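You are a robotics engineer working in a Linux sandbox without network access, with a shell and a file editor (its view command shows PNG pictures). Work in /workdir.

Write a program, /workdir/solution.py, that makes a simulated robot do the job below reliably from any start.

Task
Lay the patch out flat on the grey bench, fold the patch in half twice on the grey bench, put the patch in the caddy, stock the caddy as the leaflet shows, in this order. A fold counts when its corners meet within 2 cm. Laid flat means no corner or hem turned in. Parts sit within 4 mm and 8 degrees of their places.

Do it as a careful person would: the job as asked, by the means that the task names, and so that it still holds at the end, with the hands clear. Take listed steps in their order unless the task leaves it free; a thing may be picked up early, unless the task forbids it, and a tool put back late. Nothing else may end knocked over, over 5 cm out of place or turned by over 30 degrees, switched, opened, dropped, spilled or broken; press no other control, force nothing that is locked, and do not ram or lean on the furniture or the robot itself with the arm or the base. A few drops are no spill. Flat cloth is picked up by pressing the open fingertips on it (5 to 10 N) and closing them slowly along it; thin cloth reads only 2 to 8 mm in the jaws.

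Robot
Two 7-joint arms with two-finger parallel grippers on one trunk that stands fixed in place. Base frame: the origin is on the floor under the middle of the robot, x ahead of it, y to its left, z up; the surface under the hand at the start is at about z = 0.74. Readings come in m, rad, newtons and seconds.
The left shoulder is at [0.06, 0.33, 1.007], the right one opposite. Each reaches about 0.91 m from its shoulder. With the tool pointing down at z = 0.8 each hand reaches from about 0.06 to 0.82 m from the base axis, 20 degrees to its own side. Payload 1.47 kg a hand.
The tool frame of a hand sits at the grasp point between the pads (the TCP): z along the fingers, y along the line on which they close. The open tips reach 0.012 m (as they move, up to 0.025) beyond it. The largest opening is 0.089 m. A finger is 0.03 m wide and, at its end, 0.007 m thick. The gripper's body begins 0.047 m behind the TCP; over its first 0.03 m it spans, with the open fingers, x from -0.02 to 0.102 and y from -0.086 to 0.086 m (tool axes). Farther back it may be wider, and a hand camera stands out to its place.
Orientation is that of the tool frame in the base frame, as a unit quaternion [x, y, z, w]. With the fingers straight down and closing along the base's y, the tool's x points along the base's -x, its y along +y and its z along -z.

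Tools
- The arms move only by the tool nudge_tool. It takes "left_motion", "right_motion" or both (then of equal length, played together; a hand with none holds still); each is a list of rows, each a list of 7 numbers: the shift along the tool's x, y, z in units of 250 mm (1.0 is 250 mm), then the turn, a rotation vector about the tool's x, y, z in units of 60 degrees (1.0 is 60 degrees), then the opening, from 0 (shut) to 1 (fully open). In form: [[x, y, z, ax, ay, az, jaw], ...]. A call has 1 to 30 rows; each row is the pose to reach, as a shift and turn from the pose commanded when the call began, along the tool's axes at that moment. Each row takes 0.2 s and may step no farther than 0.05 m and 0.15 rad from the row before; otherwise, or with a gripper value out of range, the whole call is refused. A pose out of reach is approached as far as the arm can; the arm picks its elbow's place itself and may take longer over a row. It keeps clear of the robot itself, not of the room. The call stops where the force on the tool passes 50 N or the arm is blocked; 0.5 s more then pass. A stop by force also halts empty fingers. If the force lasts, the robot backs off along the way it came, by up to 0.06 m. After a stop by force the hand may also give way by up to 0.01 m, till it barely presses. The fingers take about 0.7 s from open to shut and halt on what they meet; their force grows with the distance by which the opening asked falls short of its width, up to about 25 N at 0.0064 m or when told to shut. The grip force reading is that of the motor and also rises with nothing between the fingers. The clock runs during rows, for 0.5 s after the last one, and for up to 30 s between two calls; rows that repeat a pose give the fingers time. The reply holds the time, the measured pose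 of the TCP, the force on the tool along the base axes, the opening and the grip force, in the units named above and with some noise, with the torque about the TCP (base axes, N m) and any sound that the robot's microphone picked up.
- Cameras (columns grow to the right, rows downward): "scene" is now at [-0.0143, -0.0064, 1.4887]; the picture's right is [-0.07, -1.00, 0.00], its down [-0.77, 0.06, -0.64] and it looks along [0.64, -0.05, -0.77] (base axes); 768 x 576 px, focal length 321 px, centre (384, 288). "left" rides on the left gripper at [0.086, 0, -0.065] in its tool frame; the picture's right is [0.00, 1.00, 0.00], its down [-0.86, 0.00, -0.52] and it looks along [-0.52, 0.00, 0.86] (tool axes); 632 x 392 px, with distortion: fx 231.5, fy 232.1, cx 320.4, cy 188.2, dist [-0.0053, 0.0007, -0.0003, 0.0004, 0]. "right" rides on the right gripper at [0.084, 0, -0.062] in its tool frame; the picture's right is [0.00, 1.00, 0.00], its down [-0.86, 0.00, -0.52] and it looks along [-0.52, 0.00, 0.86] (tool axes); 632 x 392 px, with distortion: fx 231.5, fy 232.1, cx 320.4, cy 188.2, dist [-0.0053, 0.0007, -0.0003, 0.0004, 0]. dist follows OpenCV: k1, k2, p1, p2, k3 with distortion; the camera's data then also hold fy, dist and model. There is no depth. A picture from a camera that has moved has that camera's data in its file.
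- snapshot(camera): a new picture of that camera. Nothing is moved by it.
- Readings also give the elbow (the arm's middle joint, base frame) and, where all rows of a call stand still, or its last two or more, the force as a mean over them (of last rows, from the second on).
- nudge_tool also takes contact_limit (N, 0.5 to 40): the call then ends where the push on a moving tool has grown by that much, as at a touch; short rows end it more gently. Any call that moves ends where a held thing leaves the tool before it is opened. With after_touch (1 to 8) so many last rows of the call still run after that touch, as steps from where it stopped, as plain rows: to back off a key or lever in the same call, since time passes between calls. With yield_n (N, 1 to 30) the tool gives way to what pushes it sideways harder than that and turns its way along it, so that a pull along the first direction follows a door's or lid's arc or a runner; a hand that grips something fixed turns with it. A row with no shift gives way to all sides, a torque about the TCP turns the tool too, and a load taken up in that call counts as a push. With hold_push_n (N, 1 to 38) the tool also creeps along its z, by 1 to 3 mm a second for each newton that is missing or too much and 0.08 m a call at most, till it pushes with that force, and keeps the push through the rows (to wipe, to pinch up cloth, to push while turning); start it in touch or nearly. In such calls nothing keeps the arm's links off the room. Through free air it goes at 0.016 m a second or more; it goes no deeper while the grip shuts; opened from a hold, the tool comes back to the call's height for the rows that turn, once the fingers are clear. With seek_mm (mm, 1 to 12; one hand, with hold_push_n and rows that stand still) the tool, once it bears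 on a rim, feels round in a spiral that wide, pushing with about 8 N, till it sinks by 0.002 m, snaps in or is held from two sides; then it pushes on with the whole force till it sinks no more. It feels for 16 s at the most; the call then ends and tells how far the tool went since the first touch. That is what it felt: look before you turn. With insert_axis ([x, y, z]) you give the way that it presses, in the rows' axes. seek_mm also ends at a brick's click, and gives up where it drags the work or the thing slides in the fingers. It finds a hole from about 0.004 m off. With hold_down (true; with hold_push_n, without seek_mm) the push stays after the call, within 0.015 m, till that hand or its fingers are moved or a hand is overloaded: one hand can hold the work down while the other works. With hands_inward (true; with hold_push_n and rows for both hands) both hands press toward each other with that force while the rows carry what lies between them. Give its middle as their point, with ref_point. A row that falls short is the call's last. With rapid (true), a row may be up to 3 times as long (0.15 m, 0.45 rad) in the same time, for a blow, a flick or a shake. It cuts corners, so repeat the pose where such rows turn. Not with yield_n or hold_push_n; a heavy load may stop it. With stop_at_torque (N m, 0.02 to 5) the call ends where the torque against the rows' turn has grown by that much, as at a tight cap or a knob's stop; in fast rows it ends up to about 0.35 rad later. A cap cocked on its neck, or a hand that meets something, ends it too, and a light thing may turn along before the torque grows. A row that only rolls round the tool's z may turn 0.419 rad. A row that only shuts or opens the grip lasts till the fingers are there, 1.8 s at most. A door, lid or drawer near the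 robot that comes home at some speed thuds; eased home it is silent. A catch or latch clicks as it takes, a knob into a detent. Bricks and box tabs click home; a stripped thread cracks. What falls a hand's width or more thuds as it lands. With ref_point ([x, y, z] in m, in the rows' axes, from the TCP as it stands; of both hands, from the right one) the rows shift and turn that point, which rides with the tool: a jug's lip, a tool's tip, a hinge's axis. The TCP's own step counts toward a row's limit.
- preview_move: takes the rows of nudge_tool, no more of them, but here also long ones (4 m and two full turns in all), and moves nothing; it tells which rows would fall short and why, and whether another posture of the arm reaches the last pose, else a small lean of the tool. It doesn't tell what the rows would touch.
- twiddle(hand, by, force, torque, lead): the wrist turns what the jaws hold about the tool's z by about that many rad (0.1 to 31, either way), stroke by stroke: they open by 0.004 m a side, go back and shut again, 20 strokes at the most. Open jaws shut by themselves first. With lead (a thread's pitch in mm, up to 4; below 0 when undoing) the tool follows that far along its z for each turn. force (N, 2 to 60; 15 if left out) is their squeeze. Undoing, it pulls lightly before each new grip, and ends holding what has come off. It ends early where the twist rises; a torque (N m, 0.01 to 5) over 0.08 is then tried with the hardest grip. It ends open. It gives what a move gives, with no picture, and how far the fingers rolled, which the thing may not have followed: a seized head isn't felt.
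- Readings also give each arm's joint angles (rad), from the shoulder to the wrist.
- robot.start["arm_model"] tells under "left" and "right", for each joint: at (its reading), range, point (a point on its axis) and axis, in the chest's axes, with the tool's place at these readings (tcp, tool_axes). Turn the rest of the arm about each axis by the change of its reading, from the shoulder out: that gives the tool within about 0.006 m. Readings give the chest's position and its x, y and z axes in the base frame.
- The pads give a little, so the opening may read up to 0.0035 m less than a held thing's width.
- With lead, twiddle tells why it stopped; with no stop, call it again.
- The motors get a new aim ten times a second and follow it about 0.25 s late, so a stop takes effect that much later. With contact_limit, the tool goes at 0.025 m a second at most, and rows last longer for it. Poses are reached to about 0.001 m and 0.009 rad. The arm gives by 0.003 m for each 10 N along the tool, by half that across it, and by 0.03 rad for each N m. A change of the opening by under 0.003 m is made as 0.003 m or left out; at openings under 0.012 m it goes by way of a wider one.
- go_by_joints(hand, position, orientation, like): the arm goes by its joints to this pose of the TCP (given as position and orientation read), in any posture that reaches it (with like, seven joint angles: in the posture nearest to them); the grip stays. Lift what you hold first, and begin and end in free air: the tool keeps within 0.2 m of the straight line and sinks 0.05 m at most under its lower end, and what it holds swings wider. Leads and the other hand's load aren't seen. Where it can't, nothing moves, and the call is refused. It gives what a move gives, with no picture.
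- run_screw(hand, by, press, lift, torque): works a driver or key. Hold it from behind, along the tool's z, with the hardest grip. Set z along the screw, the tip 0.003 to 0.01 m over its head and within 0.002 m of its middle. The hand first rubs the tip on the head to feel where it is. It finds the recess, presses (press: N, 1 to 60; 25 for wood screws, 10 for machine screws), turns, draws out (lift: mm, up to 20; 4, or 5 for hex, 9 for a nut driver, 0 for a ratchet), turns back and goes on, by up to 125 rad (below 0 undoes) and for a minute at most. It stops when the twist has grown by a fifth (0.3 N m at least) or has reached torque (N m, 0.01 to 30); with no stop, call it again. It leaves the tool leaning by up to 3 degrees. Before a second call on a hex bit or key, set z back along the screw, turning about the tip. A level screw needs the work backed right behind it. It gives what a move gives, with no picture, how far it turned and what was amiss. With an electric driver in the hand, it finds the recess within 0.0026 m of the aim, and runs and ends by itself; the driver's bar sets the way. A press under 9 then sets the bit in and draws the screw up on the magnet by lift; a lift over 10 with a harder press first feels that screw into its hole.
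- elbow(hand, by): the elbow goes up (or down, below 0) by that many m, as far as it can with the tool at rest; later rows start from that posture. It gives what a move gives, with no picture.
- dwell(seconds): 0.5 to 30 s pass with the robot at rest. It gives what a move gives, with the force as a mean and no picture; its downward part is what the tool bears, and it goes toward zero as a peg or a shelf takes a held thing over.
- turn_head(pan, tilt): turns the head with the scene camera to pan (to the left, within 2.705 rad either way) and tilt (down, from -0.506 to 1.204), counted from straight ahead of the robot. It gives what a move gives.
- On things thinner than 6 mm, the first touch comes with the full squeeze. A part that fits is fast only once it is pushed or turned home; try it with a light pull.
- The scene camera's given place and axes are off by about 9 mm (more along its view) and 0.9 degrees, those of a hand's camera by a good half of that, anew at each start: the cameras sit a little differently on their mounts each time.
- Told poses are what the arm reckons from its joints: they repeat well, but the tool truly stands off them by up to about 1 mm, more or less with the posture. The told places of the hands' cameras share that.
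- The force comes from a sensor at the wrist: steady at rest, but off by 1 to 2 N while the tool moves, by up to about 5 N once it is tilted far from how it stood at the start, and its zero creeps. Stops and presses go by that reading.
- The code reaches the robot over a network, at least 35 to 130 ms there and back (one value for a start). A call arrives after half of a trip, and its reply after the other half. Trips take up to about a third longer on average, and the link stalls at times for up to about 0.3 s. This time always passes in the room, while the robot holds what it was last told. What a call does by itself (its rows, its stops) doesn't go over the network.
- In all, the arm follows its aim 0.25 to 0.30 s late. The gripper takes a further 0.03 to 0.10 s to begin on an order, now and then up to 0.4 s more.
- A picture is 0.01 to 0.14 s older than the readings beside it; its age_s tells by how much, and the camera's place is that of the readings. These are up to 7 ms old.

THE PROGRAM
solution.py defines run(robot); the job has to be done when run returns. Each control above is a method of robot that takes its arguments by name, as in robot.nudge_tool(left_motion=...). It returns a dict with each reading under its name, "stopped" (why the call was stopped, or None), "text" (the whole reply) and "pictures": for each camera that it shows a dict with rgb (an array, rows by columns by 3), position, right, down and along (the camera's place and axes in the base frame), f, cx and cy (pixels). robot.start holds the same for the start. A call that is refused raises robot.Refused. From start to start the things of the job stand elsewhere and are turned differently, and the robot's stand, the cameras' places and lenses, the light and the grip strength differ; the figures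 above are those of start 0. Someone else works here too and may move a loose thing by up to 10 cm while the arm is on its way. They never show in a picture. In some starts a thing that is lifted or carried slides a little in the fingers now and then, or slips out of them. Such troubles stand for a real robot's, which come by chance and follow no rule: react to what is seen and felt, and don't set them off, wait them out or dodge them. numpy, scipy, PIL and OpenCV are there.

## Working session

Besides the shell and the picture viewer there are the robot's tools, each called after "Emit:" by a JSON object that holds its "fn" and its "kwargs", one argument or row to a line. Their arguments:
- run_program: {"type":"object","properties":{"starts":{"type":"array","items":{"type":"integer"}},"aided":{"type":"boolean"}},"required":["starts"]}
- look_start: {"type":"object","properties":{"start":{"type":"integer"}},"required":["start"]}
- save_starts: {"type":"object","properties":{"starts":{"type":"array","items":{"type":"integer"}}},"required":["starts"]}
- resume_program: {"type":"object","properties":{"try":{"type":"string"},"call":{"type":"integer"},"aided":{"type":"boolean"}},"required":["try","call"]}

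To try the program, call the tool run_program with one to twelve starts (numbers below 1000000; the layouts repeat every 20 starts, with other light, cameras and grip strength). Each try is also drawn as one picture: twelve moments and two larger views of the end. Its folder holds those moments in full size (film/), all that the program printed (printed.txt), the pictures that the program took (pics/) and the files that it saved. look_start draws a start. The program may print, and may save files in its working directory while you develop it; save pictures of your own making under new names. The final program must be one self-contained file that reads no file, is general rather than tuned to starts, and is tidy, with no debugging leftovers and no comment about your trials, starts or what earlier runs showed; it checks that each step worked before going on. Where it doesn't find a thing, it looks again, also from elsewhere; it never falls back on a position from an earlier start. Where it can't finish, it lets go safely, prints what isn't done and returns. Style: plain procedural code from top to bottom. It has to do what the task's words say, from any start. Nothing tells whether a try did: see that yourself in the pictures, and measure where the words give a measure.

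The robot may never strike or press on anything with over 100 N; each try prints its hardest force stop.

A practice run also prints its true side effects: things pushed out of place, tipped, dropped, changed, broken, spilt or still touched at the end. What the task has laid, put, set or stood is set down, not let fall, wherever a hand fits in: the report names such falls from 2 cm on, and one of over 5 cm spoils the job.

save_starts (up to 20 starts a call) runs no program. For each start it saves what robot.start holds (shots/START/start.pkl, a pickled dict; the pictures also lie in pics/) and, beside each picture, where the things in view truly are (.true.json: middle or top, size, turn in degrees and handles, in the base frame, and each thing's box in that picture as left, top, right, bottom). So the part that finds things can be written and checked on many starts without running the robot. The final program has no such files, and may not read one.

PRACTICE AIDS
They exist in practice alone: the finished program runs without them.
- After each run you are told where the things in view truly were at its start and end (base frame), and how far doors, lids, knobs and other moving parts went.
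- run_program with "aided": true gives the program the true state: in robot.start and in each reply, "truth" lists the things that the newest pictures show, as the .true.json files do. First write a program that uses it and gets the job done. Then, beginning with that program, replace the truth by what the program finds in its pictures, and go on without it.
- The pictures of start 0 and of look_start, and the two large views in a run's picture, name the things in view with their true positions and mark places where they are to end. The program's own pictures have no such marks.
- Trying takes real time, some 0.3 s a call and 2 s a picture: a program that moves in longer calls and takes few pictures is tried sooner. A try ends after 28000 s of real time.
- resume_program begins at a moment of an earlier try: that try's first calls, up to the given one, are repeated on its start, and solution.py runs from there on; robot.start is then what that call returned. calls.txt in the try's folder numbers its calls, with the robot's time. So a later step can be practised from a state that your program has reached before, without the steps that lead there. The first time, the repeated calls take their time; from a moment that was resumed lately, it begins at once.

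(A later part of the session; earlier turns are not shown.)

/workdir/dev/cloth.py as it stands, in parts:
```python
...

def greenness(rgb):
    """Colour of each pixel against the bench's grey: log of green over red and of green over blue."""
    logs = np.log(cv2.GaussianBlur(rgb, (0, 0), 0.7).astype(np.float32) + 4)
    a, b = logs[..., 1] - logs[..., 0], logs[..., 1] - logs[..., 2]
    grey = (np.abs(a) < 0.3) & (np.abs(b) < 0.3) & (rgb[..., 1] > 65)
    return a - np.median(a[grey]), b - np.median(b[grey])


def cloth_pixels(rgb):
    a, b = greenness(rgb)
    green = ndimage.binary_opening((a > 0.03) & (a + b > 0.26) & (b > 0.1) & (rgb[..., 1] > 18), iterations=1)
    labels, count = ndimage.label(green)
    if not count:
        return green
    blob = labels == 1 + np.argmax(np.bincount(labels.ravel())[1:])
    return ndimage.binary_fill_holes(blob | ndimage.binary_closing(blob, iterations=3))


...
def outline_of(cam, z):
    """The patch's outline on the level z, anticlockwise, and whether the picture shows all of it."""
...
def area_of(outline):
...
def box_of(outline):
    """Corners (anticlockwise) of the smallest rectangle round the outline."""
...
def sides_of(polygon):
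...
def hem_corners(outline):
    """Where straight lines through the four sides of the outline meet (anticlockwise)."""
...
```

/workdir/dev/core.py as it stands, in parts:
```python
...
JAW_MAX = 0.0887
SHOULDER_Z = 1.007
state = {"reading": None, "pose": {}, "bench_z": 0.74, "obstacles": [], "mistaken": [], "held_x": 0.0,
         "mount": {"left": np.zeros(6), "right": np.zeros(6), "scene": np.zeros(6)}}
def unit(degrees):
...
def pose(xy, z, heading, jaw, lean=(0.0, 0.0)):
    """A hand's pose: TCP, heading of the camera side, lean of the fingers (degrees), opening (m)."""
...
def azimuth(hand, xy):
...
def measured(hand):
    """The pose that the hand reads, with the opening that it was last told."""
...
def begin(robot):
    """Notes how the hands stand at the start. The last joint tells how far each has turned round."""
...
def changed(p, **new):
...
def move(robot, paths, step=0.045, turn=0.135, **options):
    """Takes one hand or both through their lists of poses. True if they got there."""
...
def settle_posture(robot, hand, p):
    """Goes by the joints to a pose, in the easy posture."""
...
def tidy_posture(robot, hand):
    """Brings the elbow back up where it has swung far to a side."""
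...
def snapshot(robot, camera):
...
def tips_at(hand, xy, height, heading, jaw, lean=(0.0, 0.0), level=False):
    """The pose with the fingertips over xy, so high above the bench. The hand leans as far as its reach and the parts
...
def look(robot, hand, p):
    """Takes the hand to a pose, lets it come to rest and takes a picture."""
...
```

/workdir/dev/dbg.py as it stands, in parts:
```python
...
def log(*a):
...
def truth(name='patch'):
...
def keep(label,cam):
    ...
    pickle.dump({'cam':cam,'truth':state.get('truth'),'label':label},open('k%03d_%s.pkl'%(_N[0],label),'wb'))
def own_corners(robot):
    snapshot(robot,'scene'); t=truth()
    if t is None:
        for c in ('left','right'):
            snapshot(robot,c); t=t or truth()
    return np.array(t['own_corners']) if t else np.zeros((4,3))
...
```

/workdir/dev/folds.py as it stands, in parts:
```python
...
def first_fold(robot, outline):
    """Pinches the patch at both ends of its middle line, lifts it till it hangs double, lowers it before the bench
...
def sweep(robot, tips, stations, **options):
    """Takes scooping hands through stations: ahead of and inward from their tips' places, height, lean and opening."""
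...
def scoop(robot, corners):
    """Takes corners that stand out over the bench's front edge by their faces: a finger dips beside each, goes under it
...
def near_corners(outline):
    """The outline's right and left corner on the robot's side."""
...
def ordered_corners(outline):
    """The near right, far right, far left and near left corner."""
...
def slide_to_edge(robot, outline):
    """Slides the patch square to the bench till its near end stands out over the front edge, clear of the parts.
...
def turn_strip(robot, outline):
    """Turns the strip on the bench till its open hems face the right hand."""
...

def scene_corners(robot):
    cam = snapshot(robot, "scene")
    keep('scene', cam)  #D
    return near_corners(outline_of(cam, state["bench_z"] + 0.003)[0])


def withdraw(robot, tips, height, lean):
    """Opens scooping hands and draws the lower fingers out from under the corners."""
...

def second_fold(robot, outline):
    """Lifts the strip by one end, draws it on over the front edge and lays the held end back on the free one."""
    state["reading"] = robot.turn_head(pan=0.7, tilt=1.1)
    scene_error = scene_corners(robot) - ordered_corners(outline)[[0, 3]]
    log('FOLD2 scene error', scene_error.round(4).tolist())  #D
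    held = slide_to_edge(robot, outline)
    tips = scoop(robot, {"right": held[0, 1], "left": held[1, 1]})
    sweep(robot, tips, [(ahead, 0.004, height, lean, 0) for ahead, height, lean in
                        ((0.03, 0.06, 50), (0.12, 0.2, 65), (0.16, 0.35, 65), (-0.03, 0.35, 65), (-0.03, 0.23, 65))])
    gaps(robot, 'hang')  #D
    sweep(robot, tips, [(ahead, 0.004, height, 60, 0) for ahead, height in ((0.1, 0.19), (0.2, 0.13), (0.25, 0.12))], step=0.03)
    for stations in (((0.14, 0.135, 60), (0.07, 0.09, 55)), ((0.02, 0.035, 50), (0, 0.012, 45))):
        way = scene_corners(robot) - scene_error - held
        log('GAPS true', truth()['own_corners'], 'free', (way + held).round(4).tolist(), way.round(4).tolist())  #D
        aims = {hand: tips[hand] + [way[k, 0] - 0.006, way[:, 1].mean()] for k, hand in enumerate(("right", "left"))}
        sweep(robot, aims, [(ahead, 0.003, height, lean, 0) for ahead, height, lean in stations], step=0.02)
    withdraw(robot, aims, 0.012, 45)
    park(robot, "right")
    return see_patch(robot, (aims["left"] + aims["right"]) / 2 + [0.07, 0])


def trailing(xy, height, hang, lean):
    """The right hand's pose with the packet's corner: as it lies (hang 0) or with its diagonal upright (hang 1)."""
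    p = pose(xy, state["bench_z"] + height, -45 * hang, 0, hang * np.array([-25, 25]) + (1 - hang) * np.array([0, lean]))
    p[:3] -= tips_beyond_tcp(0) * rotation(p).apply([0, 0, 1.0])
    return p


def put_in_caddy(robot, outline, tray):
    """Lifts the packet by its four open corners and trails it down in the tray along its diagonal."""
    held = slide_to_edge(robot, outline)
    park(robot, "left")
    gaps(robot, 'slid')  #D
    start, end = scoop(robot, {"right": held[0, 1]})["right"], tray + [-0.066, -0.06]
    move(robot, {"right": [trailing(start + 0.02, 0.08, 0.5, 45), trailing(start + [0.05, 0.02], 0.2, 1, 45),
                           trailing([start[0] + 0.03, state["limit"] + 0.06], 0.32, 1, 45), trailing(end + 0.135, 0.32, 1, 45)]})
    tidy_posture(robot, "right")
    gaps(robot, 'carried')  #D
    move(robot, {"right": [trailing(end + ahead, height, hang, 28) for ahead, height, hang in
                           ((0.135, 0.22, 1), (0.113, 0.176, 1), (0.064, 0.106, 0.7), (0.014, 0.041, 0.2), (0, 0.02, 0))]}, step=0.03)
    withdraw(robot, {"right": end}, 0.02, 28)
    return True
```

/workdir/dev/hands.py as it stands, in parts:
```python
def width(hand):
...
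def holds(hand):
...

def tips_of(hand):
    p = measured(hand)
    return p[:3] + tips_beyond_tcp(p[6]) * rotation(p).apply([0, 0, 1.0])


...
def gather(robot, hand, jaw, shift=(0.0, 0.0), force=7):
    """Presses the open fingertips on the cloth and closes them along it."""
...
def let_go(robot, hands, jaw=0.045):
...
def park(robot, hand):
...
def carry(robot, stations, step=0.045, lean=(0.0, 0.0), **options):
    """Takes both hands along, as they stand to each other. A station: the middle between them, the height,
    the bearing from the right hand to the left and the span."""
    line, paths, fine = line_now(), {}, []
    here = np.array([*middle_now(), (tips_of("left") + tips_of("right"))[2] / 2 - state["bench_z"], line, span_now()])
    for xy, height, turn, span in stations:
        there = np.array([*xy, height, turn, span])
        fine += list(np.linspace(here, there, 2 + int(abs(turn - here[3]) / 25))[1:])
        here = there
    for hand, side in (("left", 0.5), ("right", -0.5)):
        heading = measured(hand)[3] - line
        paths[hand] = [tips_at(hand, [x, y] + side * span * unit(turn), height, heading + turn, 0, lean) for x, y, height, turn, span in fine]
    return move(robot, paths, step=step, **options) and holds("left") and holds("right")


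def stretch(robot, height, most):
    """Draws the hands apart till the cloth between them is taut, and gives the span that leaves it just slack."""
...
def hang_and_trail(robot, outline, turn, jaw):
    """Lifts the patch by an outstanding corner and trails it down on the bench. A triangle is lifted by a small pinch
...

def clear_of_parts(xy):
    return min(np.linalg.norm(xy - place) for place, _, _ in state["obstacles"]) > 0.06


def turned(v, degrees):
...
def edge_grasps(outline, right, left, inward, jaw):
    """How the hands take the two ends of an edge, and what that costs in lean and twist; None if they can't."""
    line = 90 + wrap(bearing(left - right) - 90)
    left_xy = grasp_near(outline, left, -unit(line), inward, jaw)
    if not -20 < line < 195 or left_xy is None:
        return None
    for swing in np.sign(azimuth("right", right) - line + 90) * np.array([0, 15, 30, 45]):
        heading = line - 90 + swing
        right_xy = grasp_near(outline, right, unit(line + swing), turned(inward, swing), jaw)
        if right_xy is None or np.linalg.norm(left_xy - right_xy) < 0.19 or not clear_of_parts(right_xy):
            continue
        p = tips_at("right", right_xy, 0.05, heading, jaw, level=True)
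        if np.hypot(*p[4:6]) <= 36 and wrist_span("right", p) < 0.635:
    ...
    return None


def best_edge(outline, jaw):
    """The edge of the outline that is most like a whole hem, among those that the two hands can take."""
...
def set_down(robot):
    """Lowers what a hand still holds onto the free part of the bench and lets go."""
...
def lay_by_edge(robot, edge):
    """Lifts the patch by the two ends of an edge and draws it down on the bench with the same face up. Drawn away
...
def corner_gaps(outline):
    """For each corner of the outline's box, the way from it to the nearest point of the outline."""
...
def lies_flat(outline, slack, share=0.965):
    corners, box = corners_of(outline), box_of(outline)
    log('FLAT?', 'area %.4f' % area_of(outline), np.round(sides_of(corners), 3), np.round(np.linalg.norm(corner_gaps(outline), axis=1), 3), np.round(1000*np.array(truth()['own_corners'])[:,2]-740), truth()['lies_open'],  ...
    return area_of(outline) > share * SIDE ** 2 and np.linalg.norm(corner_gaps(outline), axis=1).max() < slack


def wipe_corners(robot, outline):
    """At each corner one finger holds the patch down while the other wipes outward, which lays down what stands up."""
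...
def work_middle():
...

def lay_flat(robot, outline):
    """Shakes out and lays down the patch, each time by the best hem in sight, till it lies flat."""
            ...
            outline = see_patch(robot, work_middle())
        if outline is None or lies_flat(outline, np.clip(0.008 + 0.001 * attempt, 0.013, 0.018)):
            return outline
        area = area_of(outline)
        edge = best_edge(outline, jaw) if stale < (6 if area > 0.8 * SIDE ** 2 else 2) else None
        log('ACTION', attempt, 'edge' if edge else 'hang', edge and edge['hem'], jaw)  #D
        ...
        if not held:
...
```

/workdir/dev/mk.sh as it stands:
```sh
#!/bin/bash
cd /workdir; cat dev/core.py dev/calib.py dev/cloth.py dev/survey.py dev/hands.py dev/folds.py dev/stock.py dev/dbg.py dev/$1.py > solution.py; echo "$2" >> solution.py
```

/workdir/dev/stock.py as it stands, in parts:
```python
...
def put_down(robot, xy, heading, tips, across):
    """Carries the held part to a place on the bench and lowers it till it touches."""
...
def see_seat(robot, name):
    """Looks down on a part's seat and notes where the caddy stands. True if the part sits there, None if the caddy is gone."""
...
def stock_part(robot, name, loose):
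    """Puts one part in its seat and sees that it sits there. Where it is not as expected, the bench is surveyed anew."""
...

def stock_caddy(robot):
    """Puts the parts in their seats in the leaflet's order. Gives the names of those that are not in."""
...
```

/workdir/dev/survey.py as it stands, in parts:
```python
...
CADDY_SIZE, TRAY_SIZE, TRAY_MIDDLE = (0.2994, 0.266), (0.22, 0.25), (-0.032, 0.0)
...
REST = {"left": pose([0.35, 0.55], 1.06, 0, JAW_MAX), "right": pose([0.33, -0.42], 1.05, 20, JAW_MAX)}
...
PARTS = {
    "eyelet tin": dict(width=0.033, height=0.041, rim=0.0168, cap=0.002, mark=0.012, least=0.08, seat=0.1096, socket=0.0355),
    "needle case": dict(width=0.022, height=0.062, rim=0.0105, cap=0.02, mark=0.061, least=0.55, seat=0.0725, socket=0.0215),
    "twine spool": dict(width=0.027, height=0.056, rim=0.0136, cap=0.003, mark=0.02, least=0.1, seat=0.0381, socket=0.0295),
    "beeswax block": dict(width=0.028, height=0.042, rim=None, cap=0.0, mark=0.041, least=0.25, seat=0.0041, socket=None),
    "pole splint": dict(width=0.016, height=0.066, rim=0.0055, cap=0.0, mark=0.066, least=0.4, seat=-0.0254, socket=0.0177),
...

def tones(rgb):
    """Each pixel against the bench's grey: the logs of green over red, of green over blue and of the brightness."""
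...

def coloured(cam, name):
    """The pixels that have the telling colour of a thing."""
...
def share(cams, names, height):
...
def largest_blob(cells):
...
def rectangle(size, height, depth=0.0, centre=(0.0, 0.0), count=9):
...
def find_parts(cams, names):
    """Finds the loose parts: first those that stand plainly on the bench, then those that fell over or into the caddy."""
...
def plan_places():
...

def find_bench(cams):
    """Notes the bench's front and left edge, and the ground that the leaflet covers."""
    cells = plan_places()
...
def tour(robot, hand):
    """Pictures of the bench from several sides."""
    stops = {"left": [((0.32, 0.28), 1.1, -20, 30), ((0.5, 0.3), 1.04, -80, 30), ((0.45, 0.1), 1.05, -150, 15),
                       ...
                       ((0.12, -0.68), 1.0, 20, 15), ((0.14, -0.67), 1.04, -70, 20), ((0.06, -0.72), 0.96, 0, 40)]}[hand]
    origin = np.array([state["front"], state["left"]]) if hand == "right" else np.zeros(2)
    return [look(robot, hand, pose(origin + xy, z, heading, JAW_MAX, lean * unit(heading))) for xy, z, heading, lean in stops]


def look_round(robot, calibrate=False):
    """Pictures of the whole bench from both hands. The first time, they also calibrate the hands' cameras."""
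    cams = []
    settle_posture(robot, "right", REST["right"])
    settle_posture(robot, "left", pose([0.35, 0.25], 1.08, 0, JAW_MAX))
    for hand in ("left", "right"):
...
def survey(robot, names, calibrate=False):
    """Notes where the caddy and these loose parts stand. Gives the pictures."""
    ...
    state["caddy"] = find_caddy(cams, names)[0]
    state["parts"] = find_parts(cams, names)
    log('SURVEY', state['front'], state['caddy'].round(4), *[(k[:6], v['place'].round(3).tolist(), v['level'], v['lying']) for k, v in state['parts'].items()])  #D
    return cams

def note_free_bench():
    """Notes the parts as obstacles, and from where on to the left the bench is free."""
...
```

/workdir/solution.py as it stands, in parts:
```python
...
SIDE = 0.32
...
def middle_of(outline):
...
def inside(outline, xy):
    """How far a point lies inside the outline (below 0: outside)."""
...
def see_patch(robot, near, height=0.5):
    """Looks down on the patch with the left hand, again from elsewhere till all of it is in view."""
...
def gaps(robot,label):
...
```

```bash
cd /workdir/dev; cp folds.py folds_051.py; cp hands.py hands_051.py; cp cloth.py cloth_051.py; cp survey.py survey_051.py
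python3 - <<'E'
import re
def sub(f,a,b,n=1):
    s=open(f).read(); assert s.count(a)>=1,(f,a); open(f,'w').write(s.replace(a,b) if n==0 else s.replace(a,b,n))
# colour helpers
s=open('cloth.py').read()
i=s.index('def greenness'); j=s.index('def cloth_pixels')
t=open('survey.py').read()
k=t.index('def tones'); l=t.index('def coloured')
open('cloth.py','w').write(s[:i]+t[k:l]+s[j:].replace('a, b = greenness(rgb)','a, b, _ = tones(rgb)'))
open('survey.py','w').write(t[:k]+t[l:])
# debug lines must survive unaided runs
sub('hands.py',"np.round(1000*np.array(truth()['own_corners'])[:,2]-740), truth()['lies_open'], np.round(sides_of(np.array(truth()['own_corners'])), 3))","np.round(1000*np.array(tp('own_corners'))[:,2]-740), tp('lies_open'), np.round(sides_of(np.array(tp('own_corners'))), 3))")
sub('folds.py',"truth()['own_corners']","tp('own_corners')",0)
sub('hands.py','0.008 + 0.001 * attempt','0.008 + 0.0005 * attempt')
sub('hands.py','''        area = area_of(outline)
        edge = best_edge''','''        outline[:, 0] = np.maximum(outline[:, 0], state["front"])
        area = area_of(outline)
        edge = best_edge''')
open('dbg.py','a').write('''def tp(key):
    return (truth() or {'own_corners':np.zeros((4,3)).tolist(),'lies_open':None})[key]
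def shape(label,o):
    if o is None: return log(label,None)
    log(label,'box',np.round(sides_of(box_of(o)),3),'area %.4f'%area_of(o),'hems',np.round(sides_of(hem_corners(o)),3),'gaps',np.round(np.linalg.norm(corner_gaps(o),axis=1),3))
''')
sub('dbg.py','''def own_corners(robot):
''','''def own_corners(robot):
    if robot.start.get('truth') is None: return np.zeros((4,3))
''')
# folds
sub('folds.py','''def scene_corners(robot):
    cam = snapshot(robot, "scene")
    keep('scene', cam)  #D
    return near_corners(outline_of(cam, state["bench_z"] + 0.003)[0])
''','''def scene_corners(robot, expected):
    """The strip's near corners as the head sees them; the expected ones if it sees none near to those."""
    cam = snapshot(robot, "scene")
    keep('scene', cam)  #D
    outline = outline_of(cam, state["bench_z"] + 0.003)[0]
    if outline is None or np.abs(near_corners(outline) - expected).max() > 0.12:
        log('GAPS scene unexpected')  #D
        return expected
    return near_corners(outline)
''')
sub('folds.py','''    scene_error = scene_corners(robot) - ordered_corners(outline)[[0, 3]]
''','''    corners = ordered_corners(outline)[[0, 3]]
    scene_error = scene_corners(robot, corners) - corners
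''')
E
grep -n "scene_corners\|way" folds.py; cd ..; grep -h "GAPS true" runs/046_*/log.txt | sed 's/.*free//' | head -20
```

```text
80:    return np.array([outline[outline @ way < (outline @ way).min() + 0.001].mean(0) for way in (unit(45), unit(-45))])
118:def scene_corners(robot, expected):
139:    scene_error = scene_corners(robot, corners) - corners
148:        way = scene_corners(robot) - scene_error - held
149:        log('GAPS true', tp('own_corners'), 'free', (way + held).round(4).tolist(), way.round(4).tolist())  #D
150:        aims = {hand: tips[hand] + [way[k, 0] - 0.006, way[:, 1].mean()] for k, hand in enumerate(("right", "left"))}
 [[0.377, 0.2061], [0.3648, 0.3685]] [[0.0852, -0.0151], [0.0709, -0.0181]]
 [[0.3171, 0.228], [0.322, 0.3833]] [[0.076, 0.0095], [0.0796, -0.0002]]
 [[0.2643, 0.2714], [0.2533, 0.4335]] [[0.0759, -0.0086], [0.0587, -0.0091]]
 [[0.3538, 0.2188], [0.3589, 0.41]] [[0.071, -0.0014], [0.058, 0.0232]]
 [[0.3859, 0.2179], [0.3779, 0.3782]] [[0.0926, -0.002], [0.0872, -0.0073]]
 [[0.3117, 0.2251], [0.3114, 0.374]] [[0.0702, 0.0043], [0.069, -0.0007]]
 [[0.3665, 0.2597], [0.3734, 0.4234]] [[0.0689, 0.0371], [0.0869, 0.0369]]
 [[0.3105, 0.2351], [0.3142, 0.3831]] [[0.0659, 0.0148], [0.0727, 0.009]]
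 [[0.3895, 0.1972], [0.38, 0.3519]] [[0.1008, -0.0228], [0.0871, -0.0306]]
 [[0.3058, 0.2263], [0.3125, 0.3783]] [[0.0647, 0.0057], [0.0683, 0.004]]
 [[0.2785, 0.2196], [0.2725, 0.3813]] [[0.0838, 0.0008], [0.0823, -0.001]]
 [[0.2668, 0.2535], [0.2657, 0.4145]] [[0.0774, 0.0007], [0.0693, -0.0031]]
```

```bash
cd /workdir/dev; python3 - <<'E'
def sub(f,a,b,n=1):
    s=open(f).read(); assert s.count(a)>=1,(f,a); open(f,'w').write(s.replace(a,b) if n==0 else s.replace(a,b,n))
s=open('folds.py').read()
i=s.index('def second_fold'); j=s.index('def trailing')
s=s[:i]+'''def lay_end_back(robot, tips, corners, scene_error):
    """Lifts the held end, draws the strip on over the front edge and lays that end back on the free one, as the head sees it."""
    sweep(robot, tips, [(ahead, 0.004, height, lean, 0) for ahead, height, lean in
                        ((0.03, 0.06, 50), (0.12, 0.2, 65), (0.16, 0.35, 65))])
    if not both_hold():
        set_down(robot)
        let_go(robot, tips)
        return
    sweep(robot, tips, [(-0.03, 0.004, height, 65, 0) for height in (0.35, 0.23)])
    gaps(robot, 'hang')  #D
    sweep(robot, tips, [(ahead, 0.004, height, 60, 0) for ahead, height in ((0.1, 0.19), (0.2, 0.13), (0.25, 0.12))], step=0.03)
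    for stations in (((0.14, 0.135, 60), (0.07, 0.09, 55)), ((0.02, 0.035, 50), (0, 0.012, 45))):
        way = scene_corners(robot, corners + scene_error + [0.075, 0]) - scene_error - corners
        log('GAPS true', tp('own_corners'), 'free', (way + corners).round(4).tolist(), way.round(4).tolist())  #D
        aims = {hand: tips[hand] + [way[k, 0] - 0.006, way[:, 1].mean()] for k, hand in enumerate(("right", "left"))}
        sweep(robot, aims, [(ahead, 0.003, height, lean, 0) for ahead, height, lean in stations], step=0.02)
    withdraw(robot, aims, 0.012, 45)


def second_fold(robot, outline):
    """Takes one end of the strip by its corners and lays it on the other."""
    state["reading"] = robot.turn_head(pan=0.7, tilt=1.1)
    corners = ordered_corners(outline)[[0, 3]]
    scene_error = scene_corners(robot, corners) - corners
    log('FOLD2 scene error', scene_error.round(4).tolist())  #D
    corners = slide_to_edge(robot, outline)
    if corners is None:
        return see_patch(robot, work_middle())
    tips = scoop(robot, {"right": corners[0, 1], "left": corners[1, 1]})
    if both_hold():
        lay_end_back(robot, tips, corners, scene_error)
    else:
        withdraw(robot, tips, 0.006, 45)
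    park(robot, "right")
    return see_patch(robot, corners.mean(0) + [0.15, 0])


'''+s[j:]
i=s.index('def put_in_caddy')
s=s[:i]+'''def put_in_caddy(robot, outline, tray):
    """Lifts the packet by its four open corners and trails it down in the tray along its diagonal."""
    corners = slide_to_edge(robot, outline)
    park(robot, "left")
    if corners is None:
        return
    gaps(robot, 'slid')  #D
    start, end = scoop(robot, {"right": corners[0, 1]})["right"], tray + [-0.066, -0.06]
    if not holds("right"):
        withdraw(robot, {"right": start}, 0.006, 45)
        return
    move(robot, {"right": [trailing(start + 0.02, 0.08, 0.5, 45), trailing(start + [0.05, 0.02], 0.2, 1, 45),
                           trailing([start[0] + 0.03, state["limit"] + 0.06], 0.32, 1, 45)]})
    if holds("right"):
        move(robot, {"right": [trailing(end + 0.135, 0.32, 1, 45)]})
        tidy_posture(robot, "right")
        gaps(robot, 'carried')  #D
    if holds("right"):
        move(robot, {"right": [trailing(end + ahead, height, hang, 28) for ahead, height, hang in
                               ((0.135, 0.22, 1), (0.113, 0.176, 1), (0.064, 0.106, 0.7), (0.014, 0.041, 0.2), (0, 0.02, 0))]}, step=0.03)
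        withdraw(robot, {"right": end}, 0.02, 28)
    let_go(robot, ["right"])
'''
open('folds.py','w').write(s)
sub('hands.py','''def tips_of(hand):''','''def both_hold():
    return holds("left") and holds("right")


def tips_of(hand):''')
sub('hands.py','and holds("left") and holds("right")\n\n\ndef stretch','and both_hold()\n\n\ndef stretch')
s=open('hands.py').read()
i=s.index('def lay_flat')
s=s[:i]+'''def astray(outline):
    """Whether the patch is out of sight or lies among the parts."""
    return outline is None or middle_of(outline)[1] < state["limit"] - 0.08


def lay_flat(robot, outline):
    """Shakes out and lays down the patch, each time by the best hem in sight, till it lies flat. Gives its last outline."""
    best, stale, jaw = 0.0, 2, 0.036
    for attempt in range(26):
        if not astray(outline) and lies_flat(outline, 0.045, 0.92):
            log('WIPE')  #D
            wipe_corners(robot, outline)
            outline = see_patch(robot, work_middle())
        if astray(outline) or lies_flat(outline, np.clip(0.008 + 0.0005 * attempt, 0.013, 0.018)):
            break
        outline[:, 0] = np.maximum(outline[:, 0], state["front"])
        edge = best_edge(outline, jaw) if stale < (6 if area_of(outline) > 0.8 * SIDE ** 2 else 2) else None
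        log('ACTION', attempt, 'edge' if edge else 'hang', edge and edge['hem'], jaw)  #D
        held = lay_by_edge(robot, edge) if edge else hang_and_trail(robot, outline, 20 + 130 * attempt, jaw)
        jaw = 0.036 if held else min(jaw + 0.01, 0.066)
        outline = see_patch(robot, work_middle())
        if not held:
            stale += 0.7
        elif outline is not None:
            stale = 0 if not edge or area_of(outline) > 1.06 * best else stale + 1
            best = area_of(outline) if not edge else max(best, area_of(outline))
    return outline


'''
open('hands.py','w').write(s)
sub('survey.py','''    origin = np.array([state["front"], state["left"]]) if hand == "right" else np.zeros(2)
''','''    origin = np.array([state["front"], state["left"]]) if hand == "right" else np.zeros(2)
    origin += 0.03 * min(state["surveys"], 1) * unit(110 * state["surveys"] - 70)
''')
sub('survey.py','"""Pictures of the bench from several sides."""','"""Pictures of the bench from several sides, and from other places in each survey."""')
sub('survey.py','''    state["parts"] = find_parts(cams, names)
''','''    state["parts"] = find_parts(cams, names)
    state["surveys"] += 1
''')
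sub('core.py','"held_x": 0.0,','"held_x": 0.0, "surveys": 0,')
sub('hands.py','''def clear_of_parts(xy):
    return min(np.linalg.norm(xy - place) for place, _, _ in state["obstacles"]) > 0.06
''','''def room_from_parts(xy):
    return min((np.linalg.norm(xy - place) for place, _, _ in state["obstacles"]), default=1.0)
''')
sub('hands.py','or not clear_of_parts(right_xy):','or room_from_parts(right_xy) < 0.06:')
E
cat > main.py <<'E'

def patch_place(cams):
    """Where the survey's pictures show the patch, or None."""
    blob = largest_blob(share(cams, ["patch"], 0.01) > 0.6)
    return plan_places()[blob].mean(0) if blob.sum() > 500 else None


def fetch_patch(robot, place):
    """Takes the patch from among the parts or out of the caddy, and sets it down on the free bench."""
    cam = look(robot, "right", pose(place - [0.09, 0], state["bench_z"] + 0.3, 0, JAW_MAX, (22, 0)))
    keep('fetch', cam)  #D
    outline = outline_of(cam, state["bench_z"] + 0.015)[0]
    if outline is None:
        return
    spots = middle_of(outline) + 0.01 * (np.array(list(np.ndindex(21, 21))) - 10)
    xy = max(spots, key=lambda xy: 2 * min(inside(outline, xy), 0.04) + min(room_from_parts(xy), 0.07) - 0.1 * np.linalg.norm(xy - place))
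    heading, jaw = azimuth("right", xy), 0.06
    move(robot, {"right": [tips_at("right", xy, height, heading, jaw, level=True) for height in (0.17, 0.09)]})
    move(robot, {"right": [tips_at("right", xy, 0.0, heading, jaw, level=True)]}, step=0.01, contact_limit=3)
    if tips_of("right")[2] < state["bench_z"] + 0.028:
        gather(robot, "right", jaw)
    move(robot, {"right": [changed(measured("right"), z=measured("right")[2] + 0.1)]}, step=0.025)
    set_down(robot)
    let_go(robot, ["right"])


def find_patch(robot, cams):
    """The outline of the patch that a survey shows, once it lies on the free bench; None if it isn't found."""
    place = patch_place(cams)
    log('PLACE', place, state['limit'])  #D
    if place is not None and place[1] < state["limit"] - 0.08:
        fetch_patch(robot, place)
        place = work_middle()
    park(robot, "right")
    return None if place is None else see_patch(robot, place)


def halves(outline):
    """The sides that a fold can leave of this rectangle."""
    sides = sides_of(box_of(outline))[:2]
    return [sides / [2, 1], sides / [1, 2]]


def has_shape(outline, shapes, slack):
    """Whether the outline is a full rectangle with one of these pairs of sides. Layers that lie askew make it larger."""
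    shape('SHAPE', outline)  #D
    if outline is None:
        return False
    sides = np.sort(sides_of(box_of(outline))[:2])
    return (min(np.abs(sides - np.sort(pair)).max() for pair in shapes) < slack
            and np.linalg.norm(corner_gaps(outline), axis=1).max() < slack + 0.005)


def fold_twice(robot, flat, slack):
    """Folds the flat patch twice. Gives its outline, and whether both folds came out true."""
    log('STAGE flat', state['reading']['clock'], tp('lies_open')); shape('FOLD0', flat)  #D
    strip = first_fold(robot, flat)
    gaps(robot, 'fold1')  #D
    if not has_shape(strip, halves(flat), slack):
        return strip, False
    outline = turn_strip(robot, strip)
    gaps(robot, 'turned')  #D
    if not has_shape(outline, halves(flat), slack + 0.003):
        return outline, False
    log('STAGE strip', state['reading']['clock'])  #D
    packet = second_fold(robot, outline)
    gaps(robot, 'fold2')  #D
    return packet, has_shape(packet, halves(strip), slack)


def find_tray(robot):
    """Looks whether the caddy still stands where it was, else for it. Gives the middle of its tray."""
    if see_seat(robot, next(iter(PARTS))) is None:
        survey(robot, PARTS)
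    return state["caddy"][:2] + turned(np.array(TRAY_MIDDLE), state["caddy"][2])


def lies_in_tray(robot, packet):
    """Whether the packet lies within the tray, as large as it was on the bench."""
    tray = find_tray(robot)
    cam = look(robot, "right", pose(tray - [0.07, 0], state["bench_z"] + 0.24, 0, JAW_MAX, (22, 0)))
    keep('tray', cam); gaps(robot, 'tray')  #D
    outline = outline_of(cam, state["bench_z"] + 0.015)[0]
    if not has_shape(outline, [sides_of(box_of(packet))[:2]], 0.02):
        return False
    reach = np.abs((outline - tray) @ np.array([unit(state["caddy"][2]), unit(state["caddy"][2] + 90)]).T).max(0)
    return np.all(reach < np.array(TRAY_SIZE) / 2 + 0.004)


def stow_patch(robot, outline):
    """Lays the patch flat, folds it twice and puts it in the caddy. After a step that failed, it starts afresh."""
    for attempt in range(6):
        if astray(outline):
            outline = find_patch(robot, survey(robot, PARTS))
        outline = lay_flat(robot, outline)
        if astray(outline):
            continue
        if not lies_flat(outline, 0.02):
            break
        outline, folded = fold_twice(robot, outline, 0.0055 + 0.0007 * attempt)
        if folded:
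            log('STAGE square', state['reading']['clock'])  #D
            tray = find_tray(robot)
            park(robot, "right")
            put_in_caddy(robot, outline, tray)
            if lies_in_tray(robot, outline):
                log('STAGE tray', state['reading']['clock'])  #D
                return True
            outline = None
        log('STAGE AGAIN', attempt)  #D
    return False


def let_go_safely(robot):
    """Sets down whatever the hands still hold."""
    if width("right") > 0.012 and width("right") > state["pose"]["right"][6] + 0.003:
        across = width("right")
        move(robot, {"right": [changed(measured("right"), z=state["bench_z"] + 0.16)]})
        put_down(robot, np.array([state["front"] + 0.1, state["limit"] + 0.04]), 0, 0.002, across)
    set_down(robot)
    let_go(robot, ["left", "right"])


def run(robot):
    begin(robot)
    stowed, loose = False, list(PARTS)
    try:
        cams = survey(robot, PARTS, calibrate=True)
        if len(state["parts"]) < len(PARTS):
            cams = survey(robot, PARTS)
        note_free_bench()
        stowed = stow_patch(robot, find_patch(robot, cams))
        while stowed and loose and stock_part(robot, loose[0], loose):
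            state["parts"].pop(loose.pop(0), None)
    except Exception as trouble:
        log(__import__('traceback').format_exc())  #D
        print("Stopped by:", trouble)
        let_go_safely(robot)
    for hand in ("right", "left"):
        settle_posture(robot, hand, REST[hand])
    gaps(robot, 'end'); log('STAGE end', state['reading']['clock'], stowed, loose)  #D
    if not stowed:
        print("Not done: the patch does not lie folded twice in the caddy.")
    if loose:
        print("Not done: these parts are not in their seats:", ", ".join(loose))
E
python3 - <<'E'
s=open('/workdir/dev/stock.py').read()
i=s.index('def stock_caddy')
open('/workdir/dev/stock.py','w').write(s[:i].rstrip('\n')+'\n\n')
E
./mk.sh main; cd ..; python3 -c "
import ast,builtins
src=open('solution.py').read(); t=ast.parse(src)
g={}; exec(src,g)
names={n.id for n in ast.walk(t) if isinstance(n,ast.Name) and isinstance(n.ctx,ast.Load)}
st={n.id for n in ast.walk(t) if isinstance(n,ast.Name) and isinstance(n.ctx,ast.Store)}|{a.arg for n in ast.walk(t) if isinstance(n,ast.arguments) for a in n.args+([n.vararg] if n.vararg else [])+([n.kwarg] if n.kwarg else [])}
print('undefined',names-st-set(g)-set(dir(builtins)))
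print('unused',[n.name for n in t.body if isinstance(n,ast.FunctionDef) and n.name not in names])
"; wc -l solution.py
```

```text
undefined {'misses', 'trouble', 'worst'}
unused ['true_survey', 'in_hand']
1601 solution.py
```

```bash
cd /workdir/dev; python3 - <<'E'
def sub(f,a,b,n=1):
    s=open(f).read(); assert s.count(a)>=1,(f,a); open(f,'w').write(s.replace(a,b) if n==0 else s.replace(a,b,n))
sub('survey.py','''def look_round(robot''','''def rest(robot, hand):
    """Raises a hand and takes it aside."""
    if measured(hand)[2] < 1.0:
        move(robot, {hand: [changed(measured(hand), z=1.0)]})
    settle_posture(robot, hand, REST[hand])


def look_round(robot''')
sub('survey.py','''    settle_posture(robot, "right", REST["right"])
    settle_posture(robot, "left", pose''','''    rest(robot, "right")
    settle_posture(robot, "left", pose''')
sub('survey.py','''            find_bench(cams)
        settle_posture(robot, hand, REST[hand])''','''            find_bench(cams)
        rest(robot, hand)''')
sub('main.py','settle_posture(robot, hand, REST[hand])','rest(robot, hand)')
E
./mk.sh main
```

```text
(no output)
```

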